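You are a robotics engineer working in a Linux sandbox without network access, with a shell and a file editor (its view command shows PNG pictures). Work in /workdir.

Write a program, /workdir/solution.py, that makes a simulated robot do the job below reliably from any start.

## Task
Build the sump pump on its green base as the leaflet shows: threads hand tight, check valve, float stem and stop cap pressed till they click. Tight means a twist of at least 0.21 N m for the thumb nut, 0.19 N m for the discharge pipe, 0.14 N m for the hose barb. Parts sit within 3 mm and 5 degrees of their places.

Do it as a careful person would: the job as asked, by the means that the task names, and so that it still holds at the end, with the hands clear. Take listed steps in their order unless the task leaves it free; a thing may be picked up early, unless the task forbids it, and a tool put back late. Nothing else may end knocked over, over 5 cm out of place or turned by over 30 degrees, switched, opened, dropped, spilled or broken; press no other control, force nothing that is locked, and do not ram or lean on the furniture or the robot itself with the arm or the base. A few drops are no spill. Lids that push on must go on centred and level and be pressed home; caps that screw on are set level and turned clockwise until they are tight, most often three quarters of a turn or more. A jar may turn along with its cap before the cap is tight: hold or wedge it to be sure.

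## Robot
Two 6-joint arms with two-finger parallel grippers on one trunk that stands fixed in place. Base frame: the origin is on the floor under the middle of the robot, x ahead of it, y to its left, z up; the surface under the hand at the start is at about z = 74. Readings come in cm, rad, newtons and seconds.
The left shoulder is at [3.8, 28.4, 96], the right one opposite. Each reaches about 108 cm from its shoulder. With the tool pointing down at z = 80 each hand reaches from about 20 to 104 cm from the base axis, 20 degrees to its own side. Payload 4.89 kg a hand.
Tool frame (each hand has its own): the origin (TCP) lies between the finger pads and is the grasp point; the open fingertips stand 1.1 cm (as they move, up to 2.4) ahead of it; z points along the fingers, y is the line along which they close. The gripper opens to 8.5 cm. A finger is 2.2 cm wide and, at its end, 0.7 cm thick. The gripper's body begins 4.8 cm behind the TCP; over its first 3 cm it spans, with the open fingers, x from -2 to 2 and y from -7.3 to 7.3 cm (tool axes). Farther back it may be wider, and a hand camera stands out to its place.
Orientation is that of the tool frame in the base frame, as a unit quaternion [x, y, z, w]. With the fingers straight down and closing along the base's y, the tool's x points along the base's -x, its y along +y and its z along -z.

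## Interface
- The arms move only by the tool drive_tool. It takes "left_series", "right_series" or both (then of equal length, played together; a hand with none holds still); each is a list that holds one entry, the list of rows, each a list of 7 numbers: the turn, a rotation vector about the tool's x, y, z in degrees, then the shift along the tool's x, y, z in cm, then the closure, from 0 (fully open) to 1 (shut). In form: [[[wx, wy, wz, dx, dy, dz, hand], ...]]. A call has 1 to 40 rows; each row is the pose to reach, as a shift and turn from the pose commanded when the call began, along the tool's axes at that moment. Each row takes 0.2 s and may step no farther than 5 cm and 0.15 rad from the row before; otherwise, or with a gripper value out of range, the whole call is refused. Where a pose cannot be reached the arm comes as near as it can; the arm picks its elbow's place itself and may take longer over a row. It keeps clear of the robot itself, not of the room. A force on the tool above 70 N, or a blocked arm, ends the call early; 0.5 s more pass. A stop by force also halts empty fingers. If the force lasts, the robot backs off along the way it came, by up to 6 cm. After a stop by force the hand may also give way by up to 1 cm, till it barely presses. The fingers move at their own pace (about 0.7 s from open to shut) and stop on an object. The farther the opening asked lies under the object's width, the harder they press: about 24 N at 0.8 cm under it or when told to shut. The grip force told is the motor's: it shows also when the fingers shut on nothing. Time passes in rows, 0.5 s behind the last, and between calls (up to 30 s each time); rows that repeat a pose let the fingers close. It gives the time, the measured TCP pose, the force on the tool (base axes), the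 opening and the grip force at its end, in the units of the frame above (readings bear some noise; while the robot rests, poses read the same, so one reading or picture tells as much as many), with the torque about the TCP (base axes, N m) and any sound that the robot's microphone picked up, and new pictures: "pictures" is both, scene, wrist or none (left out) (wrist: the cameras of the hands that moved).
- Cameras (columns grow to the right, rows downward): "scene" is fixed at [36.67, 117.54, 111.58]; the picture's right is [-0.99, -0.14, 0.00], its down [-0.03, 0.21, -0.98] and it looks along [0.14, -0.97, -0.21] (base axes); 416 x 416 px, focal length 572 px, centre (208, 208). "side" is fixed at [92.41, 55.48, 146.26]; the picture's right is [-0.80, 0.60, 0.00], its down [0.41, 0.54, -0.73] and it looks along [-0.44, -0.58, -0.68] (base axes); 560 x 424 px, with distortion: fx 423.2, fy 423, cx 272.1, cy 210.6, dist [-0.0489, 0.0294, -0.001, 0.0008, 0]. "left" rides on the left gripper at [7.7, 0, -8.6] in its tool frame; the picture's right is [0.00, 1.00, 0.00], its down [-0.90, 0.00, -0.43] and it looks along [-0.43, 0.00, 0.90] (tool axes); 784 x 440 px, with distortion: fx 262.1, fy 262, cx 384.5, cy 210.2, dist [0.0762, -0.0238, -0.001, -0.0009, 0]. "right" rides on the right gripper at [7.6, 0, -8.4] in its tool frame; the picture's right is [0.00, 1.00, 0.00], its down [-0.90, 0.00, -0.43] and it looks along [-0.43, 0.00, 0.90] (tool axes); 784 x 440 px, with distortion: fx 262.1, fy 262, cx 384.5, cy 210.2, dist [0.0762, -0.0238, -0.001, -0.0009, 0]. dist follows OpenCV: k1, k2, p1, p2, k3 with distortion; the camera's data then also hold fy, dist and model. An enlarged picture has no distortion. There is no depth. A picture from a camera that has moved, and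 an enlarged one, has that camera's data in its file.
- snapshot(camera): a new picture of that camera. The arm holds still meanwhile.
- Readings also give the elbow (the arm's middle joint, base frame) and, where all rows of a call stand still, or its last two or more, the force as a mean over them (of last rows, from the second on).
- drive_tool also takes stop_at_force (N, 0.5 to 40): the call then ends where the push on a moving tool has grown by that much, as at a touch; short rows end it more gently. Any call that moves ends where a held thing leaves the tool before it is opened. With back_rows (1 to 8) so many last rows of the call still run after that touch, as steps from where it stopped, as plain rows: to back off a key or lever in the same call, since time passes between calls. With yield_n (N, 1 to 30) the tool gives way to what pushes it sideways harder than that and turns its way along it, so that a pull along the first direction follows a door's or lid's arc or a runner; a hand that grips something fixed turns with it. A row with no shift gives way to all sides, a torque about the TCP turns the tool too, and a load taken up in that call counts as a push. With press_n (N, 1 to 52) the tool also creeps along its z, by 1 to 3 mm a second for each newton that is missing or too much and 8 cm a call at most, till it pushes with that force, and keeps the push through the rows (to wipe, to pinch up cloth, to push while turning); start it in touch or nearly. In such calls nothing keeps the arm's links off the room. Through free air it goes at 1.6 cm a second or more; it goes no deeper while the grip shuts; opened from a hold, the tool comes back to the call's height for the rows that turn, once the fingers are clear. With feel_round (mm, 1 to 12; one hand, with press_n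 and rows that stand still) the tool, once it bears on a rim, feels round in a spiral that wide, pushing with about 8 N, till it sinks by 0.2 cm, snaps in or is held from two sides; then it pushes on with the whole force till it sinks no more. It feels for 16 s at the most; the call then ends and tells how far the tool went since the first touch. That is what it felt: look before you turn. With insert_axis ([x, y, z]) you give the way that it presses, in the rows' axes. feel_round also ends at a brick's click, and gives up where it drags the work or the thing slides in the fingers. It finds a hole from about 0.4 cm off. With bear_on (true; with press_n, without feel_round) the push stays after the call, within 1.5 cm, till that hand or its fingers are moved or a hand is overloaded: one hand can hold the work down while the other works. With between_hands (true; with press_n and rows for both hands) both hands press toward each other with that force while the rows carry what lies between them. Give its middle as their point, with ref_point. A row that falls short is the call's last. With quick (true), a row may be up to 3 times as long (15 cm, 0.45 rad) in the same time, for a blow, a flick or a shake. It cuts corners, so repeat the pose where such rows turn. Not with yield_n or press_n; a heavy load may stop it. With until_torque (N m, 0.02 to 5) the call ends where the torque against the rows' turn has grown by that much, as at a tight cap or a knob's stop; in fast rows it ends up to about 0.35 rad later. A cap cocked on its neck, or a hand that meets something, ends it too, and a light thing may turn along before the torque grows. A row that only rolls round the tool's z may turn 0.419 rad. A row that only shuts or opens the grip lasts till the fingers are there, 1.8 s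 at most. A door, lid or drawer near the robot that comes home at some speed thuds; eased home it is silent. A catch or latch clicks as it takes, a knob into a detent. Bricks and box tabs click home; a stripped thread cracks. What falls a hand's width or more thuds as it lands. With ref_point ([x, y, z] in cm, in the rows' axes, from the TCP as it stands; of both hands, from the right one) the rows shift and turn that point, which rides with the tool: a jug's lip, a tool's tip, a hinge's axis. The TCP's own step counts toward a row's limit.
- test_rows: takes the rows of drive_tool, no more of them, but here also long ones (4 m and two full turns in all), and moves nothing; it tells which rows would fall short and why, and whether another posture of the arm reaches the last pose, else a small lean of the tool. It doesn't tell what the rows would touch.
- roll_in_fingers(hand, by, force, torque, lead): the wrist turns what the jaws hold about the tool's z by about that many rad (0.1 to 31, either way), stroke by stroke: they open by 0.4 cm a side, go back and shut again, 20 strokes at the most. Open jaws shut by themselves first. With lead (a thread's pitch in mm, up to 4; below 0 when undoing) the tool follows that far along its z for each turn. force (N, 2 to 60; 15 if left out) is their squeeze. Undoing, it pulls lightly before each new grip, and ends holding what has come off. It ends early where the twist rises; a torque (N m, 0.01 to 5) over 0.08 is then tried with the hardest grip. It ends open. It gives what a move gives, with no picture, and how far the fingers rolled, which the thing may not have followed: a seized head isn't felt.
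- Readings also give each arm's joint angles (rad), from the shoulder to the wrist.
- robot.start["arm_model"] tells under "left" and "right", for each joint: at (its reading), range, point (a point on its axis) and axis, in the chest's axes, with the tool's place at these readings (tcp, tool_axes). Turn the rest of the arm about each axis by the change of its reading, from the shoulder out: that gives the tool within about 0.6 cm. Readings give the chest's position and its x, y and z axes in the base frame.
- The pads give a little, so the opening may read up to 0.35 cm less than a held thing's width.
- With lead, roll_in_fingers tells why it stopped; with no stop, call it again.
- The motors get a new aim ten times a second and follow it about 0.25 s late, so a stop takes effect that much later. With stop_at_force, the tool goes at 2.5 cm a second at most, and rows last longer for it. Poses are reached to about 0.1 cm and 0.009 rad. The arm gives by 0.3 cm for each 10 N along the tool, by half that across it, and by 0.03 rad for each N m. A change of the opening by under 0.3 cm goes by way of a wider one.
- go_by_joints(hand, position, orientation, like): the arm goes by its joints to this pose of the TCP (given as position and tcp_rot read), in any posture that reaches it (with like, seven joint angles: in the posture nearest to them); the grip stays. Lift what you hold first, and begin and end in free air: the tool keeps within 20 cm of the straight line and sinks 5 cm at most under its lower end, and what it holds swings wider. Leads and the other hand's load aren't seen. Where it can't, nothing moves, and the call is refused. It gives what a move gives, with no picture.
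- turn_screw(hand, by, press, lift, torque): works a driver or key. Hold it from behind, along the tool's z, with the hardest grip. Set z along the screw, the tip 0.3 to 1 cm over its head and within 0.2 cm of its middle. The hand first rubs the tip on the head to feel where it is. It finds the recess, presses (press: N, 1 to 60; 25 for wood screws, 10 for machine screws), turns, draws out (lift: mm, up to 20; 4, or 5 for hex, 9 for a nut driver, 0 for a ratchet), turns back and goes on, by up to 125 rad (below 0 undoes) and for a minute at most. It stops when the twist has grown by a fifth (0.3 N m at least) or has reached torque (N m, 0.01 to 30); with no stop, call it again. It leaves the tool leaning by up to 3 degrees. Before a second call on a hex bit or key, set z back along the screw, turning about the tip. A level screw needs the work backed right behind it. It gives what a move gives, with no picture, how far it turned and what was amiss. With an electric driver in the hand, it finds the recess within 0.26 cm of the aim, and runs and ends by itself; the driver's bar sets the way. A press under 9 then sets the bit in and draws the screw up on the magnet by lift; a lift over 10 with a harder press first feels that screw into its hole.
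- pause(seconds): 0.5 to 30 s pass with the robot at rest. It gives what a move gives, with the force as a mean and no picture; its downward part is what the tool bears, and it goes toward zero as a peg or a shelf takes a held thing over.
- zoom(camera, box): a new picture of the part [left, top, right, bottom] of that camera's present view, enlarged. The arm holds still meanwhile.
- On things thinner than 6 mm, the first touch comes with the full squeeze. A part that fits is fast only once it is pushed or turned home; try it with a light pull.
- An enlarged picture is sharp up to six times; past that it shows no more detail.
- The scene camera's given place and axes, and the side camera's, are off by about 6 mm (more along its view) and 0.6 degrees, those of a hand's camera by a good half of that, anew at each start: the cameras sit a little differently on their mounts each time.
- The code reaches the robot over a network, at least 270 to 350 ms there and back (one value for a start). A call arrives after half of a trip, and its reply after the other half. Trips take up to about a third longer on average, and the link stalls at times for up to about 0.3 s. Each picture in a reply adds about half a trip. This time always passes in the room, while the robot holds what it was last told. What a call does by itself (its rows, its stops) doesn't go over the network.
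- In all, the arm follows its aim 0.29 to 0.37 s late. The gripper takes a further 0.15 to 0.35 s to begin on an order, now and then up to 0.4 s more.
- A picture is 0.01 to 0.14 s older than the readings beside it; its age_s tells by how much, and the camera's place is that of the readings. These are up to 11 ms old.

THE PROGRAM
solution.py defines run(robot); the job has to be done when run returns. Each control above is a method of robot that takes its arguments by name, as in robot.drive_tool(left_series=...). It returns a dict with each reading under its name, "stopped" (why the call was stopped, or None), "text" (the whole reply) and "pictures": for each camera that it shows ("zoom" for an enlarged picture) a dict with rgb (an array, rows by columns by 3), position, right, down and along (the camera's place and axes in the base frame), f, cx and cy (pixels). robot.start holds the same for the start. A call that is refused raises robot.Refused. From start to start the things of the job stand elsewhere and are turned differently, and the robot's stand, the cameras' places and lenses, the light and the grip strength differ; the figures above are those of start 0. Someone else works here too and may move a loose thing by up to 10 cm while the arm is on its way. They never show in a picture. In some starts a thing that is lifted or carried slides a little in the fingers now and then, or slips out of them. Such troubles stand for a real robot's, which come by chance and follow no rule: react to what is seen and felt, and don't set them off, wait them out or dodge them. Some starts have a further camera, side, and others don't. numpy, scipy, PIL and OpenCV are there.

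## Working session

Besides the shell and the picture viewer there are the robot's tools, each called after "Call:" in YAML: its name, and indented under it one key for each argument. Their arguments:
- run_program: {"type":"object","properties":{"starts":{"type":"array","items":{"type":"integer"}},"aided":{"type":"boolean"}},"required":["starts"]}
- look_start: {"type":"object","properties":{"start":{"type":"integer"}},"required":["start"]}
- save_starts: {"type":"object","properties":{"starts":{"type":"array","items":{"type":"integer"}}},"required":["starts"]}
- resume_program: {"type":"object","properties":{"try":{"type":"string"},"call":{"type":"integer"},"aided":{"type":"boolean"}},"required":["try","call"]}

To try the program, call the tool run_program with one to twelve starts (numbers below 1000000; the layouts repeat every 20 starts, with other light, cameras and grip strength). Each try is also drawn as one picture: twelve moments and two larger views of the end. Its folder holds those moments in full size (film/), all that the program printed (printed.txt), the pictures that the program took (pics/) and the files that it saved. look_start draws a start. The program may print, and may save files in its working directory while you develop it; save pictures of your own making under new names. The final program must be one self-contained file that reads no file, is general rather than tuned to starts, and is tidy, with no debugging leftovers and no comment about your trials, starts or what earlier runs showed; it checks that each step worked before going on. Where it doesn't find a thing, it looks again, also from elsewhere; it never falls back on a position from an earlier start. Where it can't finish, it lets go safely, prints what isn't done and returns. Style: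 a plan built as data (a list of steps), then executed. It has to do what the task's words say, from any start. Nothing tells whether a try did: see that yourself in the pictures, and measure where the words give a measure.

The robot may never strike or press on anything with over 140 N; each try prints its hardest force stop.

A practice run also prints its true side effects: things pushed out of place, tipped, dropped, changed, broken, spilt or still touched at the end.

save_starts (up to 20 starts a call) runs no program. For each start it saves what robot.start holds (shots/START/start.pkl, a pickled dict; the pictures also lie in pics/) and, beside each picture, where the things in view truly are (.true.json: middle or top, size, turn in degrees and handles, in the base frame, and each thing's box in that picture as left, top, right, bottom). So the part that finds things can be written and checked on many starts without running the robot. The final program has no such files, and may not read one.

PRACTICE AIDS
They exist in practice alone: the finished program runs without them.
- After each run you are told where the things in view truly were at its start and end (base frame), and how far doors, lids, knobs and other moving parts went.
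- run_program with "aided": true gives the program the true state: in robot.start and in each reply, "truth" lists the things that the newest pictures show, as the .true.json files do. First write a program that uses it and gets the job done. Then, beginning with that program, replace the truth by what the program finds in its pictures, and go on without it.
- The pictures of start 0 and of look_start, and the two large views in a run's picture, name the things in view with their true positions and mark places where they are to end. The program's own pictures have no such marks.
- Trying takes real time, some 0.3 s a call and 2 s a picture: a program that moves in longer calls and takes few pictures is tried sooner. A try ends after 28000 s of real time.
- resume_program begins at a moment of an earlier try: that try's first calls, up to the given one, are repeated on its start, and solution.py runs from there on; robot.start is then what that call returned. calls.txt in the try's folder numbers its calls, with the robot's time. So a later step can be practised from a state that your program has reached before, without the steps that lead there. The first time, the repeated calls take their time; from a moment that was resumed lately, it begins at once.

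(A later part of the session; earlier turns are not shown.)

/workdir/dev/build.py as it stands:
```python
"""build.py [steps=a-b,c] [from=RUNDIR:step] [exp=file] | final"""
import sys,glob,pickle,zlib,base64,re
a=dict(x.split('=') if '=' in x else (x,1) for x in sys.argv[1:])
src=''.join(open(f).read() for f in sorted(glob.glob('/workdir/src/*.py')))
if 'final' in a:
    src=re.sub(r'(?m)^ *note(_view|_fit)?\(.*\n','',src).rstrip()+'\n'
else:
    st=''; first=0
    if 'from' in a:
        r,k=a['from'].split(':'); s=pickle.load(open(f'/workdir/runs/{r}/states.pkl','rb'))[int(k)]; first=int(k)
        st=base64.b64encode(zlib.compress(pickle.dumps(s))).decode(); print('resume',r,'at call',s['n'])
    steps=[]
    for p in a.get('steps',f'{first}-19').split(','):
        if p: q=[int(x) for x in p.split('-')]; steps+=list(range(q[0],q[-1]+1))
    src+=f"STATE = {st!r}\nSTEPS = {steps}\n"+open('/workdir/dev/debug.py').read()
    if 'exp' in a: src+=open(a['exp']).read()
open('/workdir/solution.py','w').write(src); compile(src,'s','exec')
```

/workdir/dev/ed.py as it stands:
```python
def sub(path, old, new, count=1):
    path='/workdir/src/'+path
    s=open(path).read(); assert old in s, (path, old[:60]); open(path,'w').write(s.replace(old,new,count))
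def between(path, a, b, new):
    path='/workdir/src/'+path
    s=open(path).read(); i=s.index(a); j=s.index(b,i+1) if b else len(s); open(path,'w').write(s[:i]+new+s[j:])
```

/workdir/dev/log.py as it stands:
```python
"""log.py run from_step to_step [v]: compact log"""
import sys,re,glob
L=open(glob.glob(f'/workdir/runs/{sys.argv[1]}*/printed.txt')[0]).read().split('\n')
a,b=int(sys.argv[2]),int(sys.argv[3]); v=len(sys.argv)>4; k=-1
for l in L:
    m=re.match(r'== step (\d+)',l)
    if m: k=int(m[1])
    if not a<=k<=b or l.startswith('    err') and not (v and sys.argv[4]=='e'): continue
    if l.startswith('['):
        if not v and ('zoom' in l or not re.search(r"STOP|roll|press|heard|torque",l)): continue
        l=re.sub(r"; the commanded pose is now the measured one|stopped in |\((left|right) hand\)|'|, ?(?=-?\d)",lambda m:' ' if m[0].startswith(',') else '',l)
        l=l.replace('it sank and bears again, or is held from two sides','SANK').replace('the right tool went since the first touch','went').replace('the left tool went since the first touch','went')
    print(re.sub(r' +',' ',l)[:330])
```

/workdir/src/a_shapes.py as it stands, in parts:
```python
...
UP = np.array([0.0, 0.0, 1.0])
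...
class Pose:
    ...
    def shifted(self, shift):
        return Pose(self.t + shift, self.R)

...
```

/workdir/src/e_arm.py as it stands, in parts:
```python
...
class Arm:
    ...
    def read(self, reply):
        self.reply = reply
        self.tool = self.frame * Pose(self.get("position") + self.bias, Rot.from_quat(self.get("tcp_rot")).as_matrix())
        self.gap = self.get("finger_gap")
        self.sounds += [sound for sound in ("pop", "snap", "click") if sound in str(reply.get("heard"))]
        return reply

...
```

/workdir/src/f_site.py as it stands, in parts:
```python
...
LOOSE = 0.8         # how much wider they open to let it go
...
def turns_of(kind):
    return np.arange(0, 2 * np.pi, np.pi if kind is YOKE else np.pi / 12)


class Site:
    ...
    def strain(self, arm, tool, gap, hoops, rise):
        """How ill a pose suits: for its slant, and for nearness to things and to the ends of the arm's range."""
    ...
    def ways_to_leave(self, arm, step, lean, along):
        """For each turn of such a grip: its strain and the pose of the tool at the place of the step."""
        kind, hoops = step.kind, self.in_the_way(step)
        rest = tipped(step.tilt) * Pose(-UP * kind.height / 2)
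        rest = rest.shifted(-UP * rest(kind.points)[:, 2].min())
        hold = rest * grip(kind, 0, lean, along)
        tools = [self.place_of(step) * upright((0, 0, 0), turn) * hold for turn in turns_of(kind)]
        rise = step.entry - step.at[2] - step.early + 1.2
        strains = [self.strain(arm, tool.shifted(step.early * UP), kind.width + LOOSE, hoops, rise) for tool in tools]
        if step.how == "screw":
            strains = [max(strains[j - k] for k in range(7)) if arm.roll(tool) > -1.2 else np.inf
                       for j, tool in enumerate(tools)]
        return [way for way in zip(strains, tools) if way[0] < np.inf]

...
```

```bash
cd /workdir && cat dev/exp_tip.py; cat > /tmp/e.py <<'E'
exec(open('dev/ed.py').read())
sub('f_site.py','''        """For each turn of such a grip: its strain and the pose of the tool at the place of the step."""
''','''        """For each turn of such a grip: its strain and the pose of the tool at the place of the step.

        A part that is laid on its side had better point at the robot, from where it is easiest to right.
        """
''')
sub('f_site.py','''        strains = [self.strain(arm, tool.shifted(step.early * UP), kind.width + LOOSE, hoops, rise) for tool in tools]
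''','''        strains = [self.strain(arm, tool.shifted(step.early * UP), kind.width + LOOSE, hoops, rise) for tool in tools]
        strains += 3 * np.sin(step.tilt) * np.cos(turns_of(kind))
''')
E
python3 /tmp/e.py
```

```text
def before(job, robot):
    site = job.site
    rng = np.random.default_rng(zlib.crc32(robot.start['pictures']['left']['rgb'].tobytes()))
    pool = [IMPELLER, NUT, PIPE, VALVE, BARB, FLOAT, CAP, STEM, MOTOR]
    kinds = [pool[i] for i in rng.permutation(len(pool))[:4]]
    real = job.perform
    def tip(step):
        job.find_strays()
        part = next(p for p in site.loose if p.kind is step.kind)
        site.loose.remove(part)
        spots = site.detours(part if part.kind is not STEM else Thing(replace(STEM), part.pose))
        site.loose.append(part)
        if step.kind is YOKE:
            keep = site.ways_to_take
            site.ways_to_take = lambda arm, part, lean, along: keep(arm, part, lean, along) if along else []
        else:
            site.detours = lambda part: [replace(s, kind=step.kind, tilt=t) for s in spots for t in (1.35, -1.35)]
        try:
            way = site.choose([job.arm, job.other], part, [])
        finally:
            site.__dict__.pop('detours', None); site.__dict__.pop('ways_to_take', None)
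        if way:
            job.employ(way[0]); job.take(part, way[1]); job.put_down(way[3])
            print('Trouble with the TIPPED', step.kind.name)
    def perform(step):
        if step.entry and step.kind in kinds:
            kinds.remove(step.kind)
            try:
                tip(step)
            except (Trouble, StopIteration) as e:
                print('Trouble with the tipping', e); job.come_clear()
        return real(step)
    job.perform = perform
```

```bash
cd /workdir && sed 's/^    kinds = .*/    kinds = [IMPELLER, STEM]/' dev/exp_tip.py > dev/exp_tip2.py && python3 dev/build.py steps=0-1,16-19 exp=dev/exp_tip2.py && python3 -m pyflakes solution.py 2>&1 | head
```

```text
python3.13: No module named pyflakes
```

Call:
run_program:
  starts: [112,114,119,121,143,145]

```text
start 112: the program ran to its end; ended at 509 s after 189 calls; force stops 0; side effects: none; picture: runs/028_start112/film.png
truly, at the start (base frame, cm): thrust bush middle [60.9, 16.5, 74.4], turned -60.0 degrees; impeller middle [45.4, 16.3, 78.2], turned 86.0 degrees; inlet plate middle [61.4, 26.2, 75.3], turned -98.0 degrees; intake screen middle [48.0, 26.5, 75.4], turned -87.0 degrees; seal plate middle [76.6, 29.9, 75.4], turned 60.0 degrees; shaft seal middle [52.2, 13.8, 74.6], turned 167.0 degrees; pump motor middle [52.1, -17.4, 79.0], turned -29.0 degrees; pump yoke middle [45.8, 1.2, 74.5], turned 8.0 degrees; float spacer middle [80.0, -8.5, 75.5], turned -147.0 degrees; float middle [53.0, -28.0, 76.5], turned 3.0 degrees; thumb nut middle [53.5, 6.7, 74.7], turned 135.0 degrees; thumb nut middle [54.0, -3.0, 74.7], turned -81.0 degrees; discharge pipe middle [70.0, -23.2, 78.2], turned -117.0 degrees; check valve middle [63.0, -22.5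, 77.0], turned -173.0 degrees; hose barb middle [43.1, -30.8, 76.5], turned 14.0 degrees; float stem middle [78.6, -23.2, 82.3], turned -67.0 degrees
truly, at the end (base frame, cm): thrust bush middle [67.5, 0.5, 75.8], turned -30.0 degrees; impeller middle [67.5, 0.5, 80.4], turned 77.0 degrees; inlet plate middle [61.4, 26.2, 75.3], turned -98.0 degrees; intake screen middle [48.0, 26.5, 75.4], turned -87.0 degrees; seal plate middle [76.6, 29.9, 75.4], turned 60.0 degrees; shaft seal middle [52.2, 13.8, 74.6], turned 167.0 degrees; pump motor middle [52.1, -17.4, 79.0], turned -29.0 degrees; pump yoke middle [45.8, 1.2, 74.5], turned 8.0 degrees; float spacer middle [67.5, 10.3, 78.9], turned -130.0 degrees; float middle [67.5, 10.2, 82.9], turned 31.0 degrees; thumb nut middle [53.5, 6.7, 74.7], turned 135.0 degrees; thumb nut middle [54.0, -3.0, 74.7], turned -81.0 degrees; discharge pipe middle [70.0, -23.2, 78.2], turned -117.0 degrees; check valve middle [63.0, -22.5, 77.0], turned -173.0 degrees; hose barb middle [43.1, -30.8, 76.5], turned 14.0 degrees; float stem middle [67.5, 10.3, 82.9], turned 84.0 degrees
                                                                                                                                                                                                                                                                                                                                                                                                                                                                                                                                                                                                                                                                                                                                                                                                                                                                                                                                                                                                                                                                                                                                                                                                                                                                                                         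                                                                                                                                                                                                                                                                                                                                                                                                                                                                                                                                                                                                                                                                                                                                                                                                                                                                                                                                                                                                                                                                                                                           .
s1 tipping the impeller was not where it had been
s1 examined 0.75 tilt 0
s16 TIPPED float stem
s16 examined 0.82 tilt 90
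s19 == end after call 188, real 816

start 114: the program ran to its end; ended at 738 s after 257 calls; force stops 0; side effects: none; picture: runs/028_start114/film.png
truly, at the start (base frame, cm): thrust bush middle [49.6, 2.1, 74.4], turned -45.0 degrees; impeller middle [43.7, 13.7, 78.2], turned -81.0 degrees; inlet plate middle [56.1, 27.9, 75.3], turned -89.0 degrees; intake screen middle [42.1, 25.8, 75.4], turned -95.0 degrees; seal plate middle [71.1, 26.2, 75.4], turned -71.0 degrees; shaft seal middle [56.8, 19.4, 74.6], turned 137.0 degrees; pump motor middle [46.8, -19.0, 79.0], turned -70.0 degrees; pump yoke middle [41.6, -1.3, 74.5], turned -1.0 degrees; float spacer middle [83.2, -17.7, 75.5], turned 50.0 degrees; float middle [35.8, -27.0, 76.5], turned 20.0 degrees; thumb nut middle [66.9, -16.1, 74.7], turned -162.0 degrees; thumb nut middle [74.3, 6.0, 74.7], turned 171.0 degrees; discharge pipe middle [56.7, -16.8, 78.2], turned 79.0 degrees; check valve middle [53.9, -29.2, 77.0], turned -125.0 degrees; hose barb middle [75.1, -10.3, 76.5], turned -11.0 degrees; float stem middle [64.1, -28.3, 82.3], turned -93.0 degrees
truly, at the end (base frame, cm): thrust bush middle [62.5, 0.5, 75.8], turned -29.0 degrees; impeller middle [62.5, 0.5, 80.4], turned -58.0 degrees; inlet plate middle [56.1, 27.9, 75.3], turned -89.0 degrees; intake screen middle [42.1, 25.8, 75.4], turned -95.0 degrees; seal plate middle [71.1, 26.2, 75.4], turned -71.0 degrees; shaft seal middle [56.8, 19.4, 74.6], turned 137.0 degrees; pump motor middle [46.8, -19.0, 79.0], turned -70.0 degrees; pump yoke middle [41.6, -1.3, 74.5], turned -1.0 degrees; float spacer middle [62.5, 10.3, 78.9], turned 72.0 degrees; float middle [62.5, 10.3, 82.9], turned -31.0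 degrees; thumb nut middle [66.9, -16.1, 74.7], turned -162.0 degrees; thumb nut middle [74.3, 6.0, 74.7], turned 171.0 degrees; discharge pipe middle [56.7, -16.8, 78.2], turned 79.0 degrees; check valve middle [53.9, -29.2, 77.0], turned -125.0 degrees; hose barb middle [75.1, -10.3, 76.5], turned -11.0 degrees; float stem middle [62.5, 10.3, 82.9], turned -100.0 degrees
                                                                                                                                                                                                                                                                                                                                                                                                                                                                                                                                                                                                                                                                                                                                                                                                                                                                                                                                                                                                                                                                                                                                                                                                                                                                                                                                                                                                                                                                                                                                                                                                                                                                                                                                                                                                                                                                                                                                                                                                                                                                                                        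                                                                                                                                                                                                                                                    .
s1 TIPPED impeller
s1 examined 0.69 tilt 110
s16 TIPPED float stem
s16 examined 0.12 tilt 90
s16 examined 0.82 tilt 90
s18 float: the float slipped out of the fingers
s18 examined 0.81 tilt 90
s19 == end after call 256, real 1126

start 119: the program ran to its end; ended at 544 s after 206 calls; force stops 0; side effects: none; picture: runs/028_start119/film.png
truly, at the start (base frame, cm): thrust bush middle [59.9, 18.3, 74.4], turned 163.0 degrees; impeller middle [47.5, 14.5, 78.2], turned 8.0 degrees; inlet plate middle [62.0, 27.6, 75.3], turned -92.0 degrees; intake screen middle [49.8, 26.5, 75.4], turned 178.0 degrees; seal plate middle [75.6, 24.6, 75.4], turned -102.0 degrees; shaft seal middle [56.3, 8.8, 74.6], turned 52.0 degrees; pump motor middle [50.4, -15.9, 79.0], turned -106.0 degrees; pump yoke middle [46.8, 0.4, 74.5], turned 14.0 degrees; float spacer middle [50.0, -26.9, 75.5], turned -98.0 degrees; float middle [42.5, -27.8, 76.5], turned -128.0 degrees; thumb nut middle [78.9, -0.8, 74.7], turned 144.0 degrees; thumb nut middle [56.8, -3.9, 74.7], turned -161.0 degrees; discharge pipe middle [60.5, -22.7, 78.2], turned -42.0 degrees; check valve middle [58.9, -29.9, 77.0], turned -109.0 degrees; hose barb middle [75.1, -15.8, 76.5], turned -50.0 degrees; float stem middle [72.1, -25.0, 82.3], turned -128.0 degrees
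truly, at the end (base frame, cm): thrust bush middle [67.4, 0.5, 75.8], turned 149.0 degrees; impeller middle [67.5, 0.5, 80.4], turned 123.0 degrees; inlet plate middle [62.0, 27.6, 75.3], turned -92.0 degrees; intake screen middle [49.8, 26.5, 75.4], turned 178.0 degrees; seal plate middle [75.6, 24.6, 75.4], turned -102.0 degrees; shaft seal middle [56.3, 8.8, 74.6], turned 52.0 degrees; pump motor middle [50.4, -15.9, 79.0], turned -106.0 degrees; pump yoke middle [46.8, 0.4, 74.5], turned 14.0 degrees; float spacer middle [67.5, 10.3, 78.9], turned -61.0 degrees; float middle [67.5, 10.3, 82.9], turned -99.0 degrees; thumb nut middle [78.9, -0.8, 74.7], turned 144.0 degrees; thumb nut middle [56.8, -3.9, 74.7], turned -161.0 degrees; discharge pipe middle [60.5, -22.7, 78.2], turned -42.0 degrees; check valve middle [58.9, -29.9, 77.0], turned -109.0 degrees; hose barb middle [75.1, -15.8, 76.5], turned -50.0 degrees; float stem middle [67.5, 10.3, 82.9], turned -97.0 degrees
                                                                                                                                                                                                                                                                                                                                                                                                                                                                                                                                                                                                                                                                                                                                                                                                                                                                                                                                                                                                                                                                                                                                                                                                                                                                                                                                                                                                                                                          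                                                                                                                                                                                                                                                                                                                                                                                                                                                                                                                                                                                                                                                                                                                                                                                                                                                                                                                                                                         .
s1 TIPPED impeller
s1 examined 0.74 tilt 110
s19 stop cap: the stop cap was not where it had been
s19 examined 0.73 tilt 0
s19 == end after call 205, real 895

start 121: the program ran to its end; ended at 662 s after 244 calls; force stops 0; side effects: none; picture: runs/028_start121/film.png
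truly, at the start (base frame, cm): thrust bush middle [52.8, 11.1, 74.4], turned -99.0 degrees; impeller middle [43.0, 9.7, 78.2], turned 0.0 degrees; inlet plate middle [58.7, 21.1, 75.3], turned -83.0 degrees; intake screen middle [44.0, 22.2, 75.4], turned -17.0 degrees; seal plate middle [71.9, 14.9, 75.4], turned -90.0 degrees; shaft seal middle [49.4, -7.4, 74.6], turned -64.0 degrees; pump motor middle [41.6, -17.1, 79.0], turned -94.0 degrees; pump yoke middle [40.5, -3.2, 74.5], turned 160.0 degrees; float spacer middle [65.2, -19.3, 75.5], turned 61.0 degrees; float middle [42.7, -27.0, 76.5], turned -84.0 degrees; thumb nut middle [73.5, -1.1, 74.7], turned 3.0 degrees; thumb nut middle [52.3, -33.2, 74.7], turned -81.0 degrees; discharge pipe middle [56.8, -25.5, 78.2], turned -85.0 degrees; check valve middle [50.0, -27.2, 77.0], turned -94.0 degrees; hose barb middle [75.9, -20.7, 76.5], turned 113.0 degrees; float stem middle [64.7, -27.1, 82.3], turned -79.0 degrees
truly, at the end (base frame, cm): thrust bush middle [62.5, -4.5, 75.8], turned -114.0 degrees; impeller middle [62.5, -4.5, 80.4], turned 58.0 degrees; inlet plate middle [58.7, 21.1, 75.3], turned -83.0 degrees; intake screen middle [44.0, 22.2, 75.4], turned -17.0 degrees; seal plate middle [71.9, 14.9, 75.4], turned -90.0 degrees; shaft seal middle [49.4, -7.4, 74.6], turned -64.0 degrees; pump motor middle [41.6, -17.1, 79.0], turned -94.0 degrees; pump yoke middle [40.5, -3.2, 74.5], turned 160.0 degrees; float spacer middle [62.5, 5.3, 78.9], turned 90.0 degrees; float middle [62.4, 5.3, 82.9], turned -54.0 degrees; thumb nut middle [73.5, -1.1, 74.7], turned 3.0 degrees; thumb nut middle [52.3, -33.2, 74.7], turned -81.0 degrees; discharge pipe middle [56.8, -25.5, 78.2], turned -85.0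 degrees; check valve middle [50.0, -27.2, 77.0], turned -94.0 degrees; hose barb middle [75.9, -20.7, 76.5], turned 113.0 degrees; float stem middle [62.5, 5.3, 82.9], turned 11.0 degrees
                                                                                                                                                                                                                                                                                                                                                                                                                                                                                                                                                                                                                                                                                                                                                                                                                                                                                                                                                                                                                                                                                                                                                                                                                                                                                                                                                                                                                                                                                                                                                                                                                                                                                                                                                                                                                                                                                                                                                                                                                                                                                                                                                                                                                                                                                                   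                                             .
s1 TIPPED impeller
s1 examined 0.09 tilt 110
s1 examined 0.69 tilt 109
s16 TIPPED float stem
s16 examined 0.76 tilt 90
s17 float spacer: the float spacer was not where it had been
s17 examined 0.67 tilt 0
s19 == end after call 243, real 1019

start 143: the program ran to its end; ended at 587 s after 224 calls; force stops 0; side effects: none; picture: runs/028_start143/film.png
truly, at the start (base frame, cm): thrust bush middle [51.4, -6.4, 74.4], turned 83.0 degrees; impeller middle [42.1, 4.8, 78.2], turned 60.0 degrees; inlet plate middle [55.6, 11.7, 75.3], turned -89.0 degrees; intake screen middle [42.8, 17.6, 75.4], turned -93.0 degrees; seal plate middle [69.9, 12.5, 75.4], turned -86.0 degrees; shaft seal middle [49.0, -12.9, 74.6], turned -30.0 degrees; pump motor middle [43.0, -25.5, 79.0], turned 15.0 degrees; pump yoke middle [43.2, -11.2, 74.5], turned 1.0 degrees; float spacer middle [72.9, -15.9, 75.5], turned -72.0 degrees; float middle [46.2, -38.0, 76.5], turned -177.0 degrees; thumb nut middle [77.1, -7.1, 74.7], turned -177.0 degrees; thumb nut middle [37.6, -37.6, 74.7], turned -117.0 degrees; discharge pipe middle [52.1, -31.0, 78.2], turned -178.0 degrees; check valve middle [59.4, -30.9, 77.0], turned -36.0 degrees; hose barb middle [67.3, -26.7, 76.5], turned 120.0 degrees; float stem middle [79.8, -33.6, 82.3], turned -106.0 degrees
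truly, at the end (base frame, cm): thrust bush middle [62.5, -9.5, 75.8], turned 113.0 degrees; impeller middle [62.5, -9.5, 80.4], turned -29.0 degrees; inlet plate middle [55.6, 11.7, 75.3], turned -89.0 degrees; intake screen middle [42.8, 17.6, 75.4], turned -93.0 degrees; seal plate middle [69.9, 12.5, 75.4], turned -86.0 degrees; shaft seal middle [49.0, -12.9, 74.6], turned -30.0 degrees; pump motor middle [43.0, -25.5, 79.0], turned 15.0 degrees; pump yoke middle [43.2, -11.2, 74.5], turned 1.0 degrees; float spacer middle [62.5, 0.3, 78.9], turned -62.0 degrees; float middle [62.5, 0.3, 82.9], turned -150.0 degrees; thumb nut middle [77.1, -7.1, 74.7], turned -177.0 degrees; thumb nut middle [37.6, -37.6, 74.7], turned -117.0 degrees; discharge pipe middle [52.1, -31.0, 78.2], turned -178.0 degrees; check valve middle [59.4, -30.9, 77.0], turned -36.0 degrees; hose barb middle [67.3, -26.7, 76.5], turned 120.0 degrees; float stem middle [62.5, 0.3, 82.9], turned 50.0 degrees
                                                                                                                                                                                                                                                                                                                                                                                                                                                                                                                                                                                                                                                                                                                                                                                                                                                                                                                                                                                                                                                                                                                                                                                                                                                                                                                                                                                                                                                        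                                                                                                                                                                                                                                                                                                                                                                                                                                                                                                                                                                                                                                                                                                                                                                                                                                                                                                                                                                               .
s1 TIPPED impeller
s1 examined 0.68 tilt 110
s16 TIPPED float stem
s16 examined 0.40 tilt 90
s16 examined 0.69 tilt 90
s19 == end after call 223, real 934

start 145: the program ran to its end; ended at 738 s after 279 calls; force stops 0; side effects: none; picture: runs/028_start145/film.png
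truly, at the start (base frame, cm): thrust bush middle [53.2, 21.0, 74.4], turned -164.0 degrees; impeller middle [37.5, 16.5, 78.2], turned 98.0 degrees; inlet plate middle [56.1, 32.0, 75.3], turned -104.0 degrees; intake screen middle [36.5, 31.9, 75.4], turned -90.0 degrees; seal plate middle [71.2, 27.7, 75.4], turned -90.0 degrees; shaft seal middle [69.4, -0.4, 74.6], turned -126.0 degrees; pump motor middle [37.1, -13.4, 79.0], turned 83.0 degrees; pump yoke middle [38.5, 1.7, 74.5], turned -23.0 degrees; float spacer middle [67.2, -13.0, 75.5], turned 10.0 degrees; float middle [36.1, -27.3, 76.5], turned 149.0 degrees; thumb nut middle [47.2, 6.0, 74.7], turned 102.0 degrees; thumb nut middle [69.0, -7.8, 74.7], turned -21.0 degrees; discharge pipe middle [51.0, -22.2, 78.2], turned -105.0 degrees; check valve middle [55.5, -14.6, 77.0], turned -91.0 degrees; hose barb middle [47.8, -11.1, 76.5], turned -159.0 degrees; float stem middle [63.8, -22.1, 82.3], turned -88.0 degrees
truly, at the end (base frame, cm): thrust bush middle [57.0, 5.5, 75.8], turned -177.0 degrees; impeller middle [57.1, 5.5, 80.4], turned 31.0 degrees; inlet plate middle [56.1, 32.0, 75.3], turned -104.0 degrees; intake screen middle [36.5, 31.9, 75.4], turned -90.0 degrees; seal plate middle [71.2, 27.7, 75.4], turned -90.0 degrees; shaft seal middle [69.4, -0.4, 74.6], turned -126.0 degrees; pump motor middle [37.1, -13.4, 79.0], turned 83.0 degrees; pump yoke middle [38.5, 1.7, 74.5], turned -23.0 degrees; float spacer middle [67.2, -13.0, 75.5], turned 10.0 degrees; float middle [36.1, -27.3, 76.5], turned 149.0 degrees; thumb nut middle [47.2, 6.0, 74.7], turned 102.0 degrees; thumb nut middle [69.0, -7.8, 74.7], turned -21.0 degrees; discharge pipe middle [51.0, -22.2, 78.2], turned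 -105.0 degrees; check valve middle [55.5, -14.6, 77.0], turned -91.0 degrees; hose barb middle [47.8, -11.1, 76.5], turned -159.0 degrees; float stem middle [45.2, 19.4, 74.6], turned -89.0 degrees
                                                                                                                                                                                                                                                                                                                                                                                                                                                                                                                                                                                                                                                                                                                                                                                                                                                                                                                                                                                                                                                                                                                                                                                                                                                                                                                                                                                                                                                                                                                                                                                                                                                                                                                                                                                                                                                                                                                                                                                                                                                                                                 .
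s1 TIPPED impeller
s1 examined 0.84 tilt 110
s1 examined 0.76 tilt 110
s1 impeller: the impeller does not sit in its place
s1 examined 0.29 tilt 0
s1 examined 0.56 tilt 0
s1 impeller: the impeller does not sit in its place
s1 examined 0.35 tilt 0
s1 examined 0.62 tilt 0
s16 tipping the right arm does not get where it should
s16 ine 1032, in go
    raise Trouble(f"the {self.side} arm does not get where it should")
<run_path>.Trouble: the right arm does not get where it should
```

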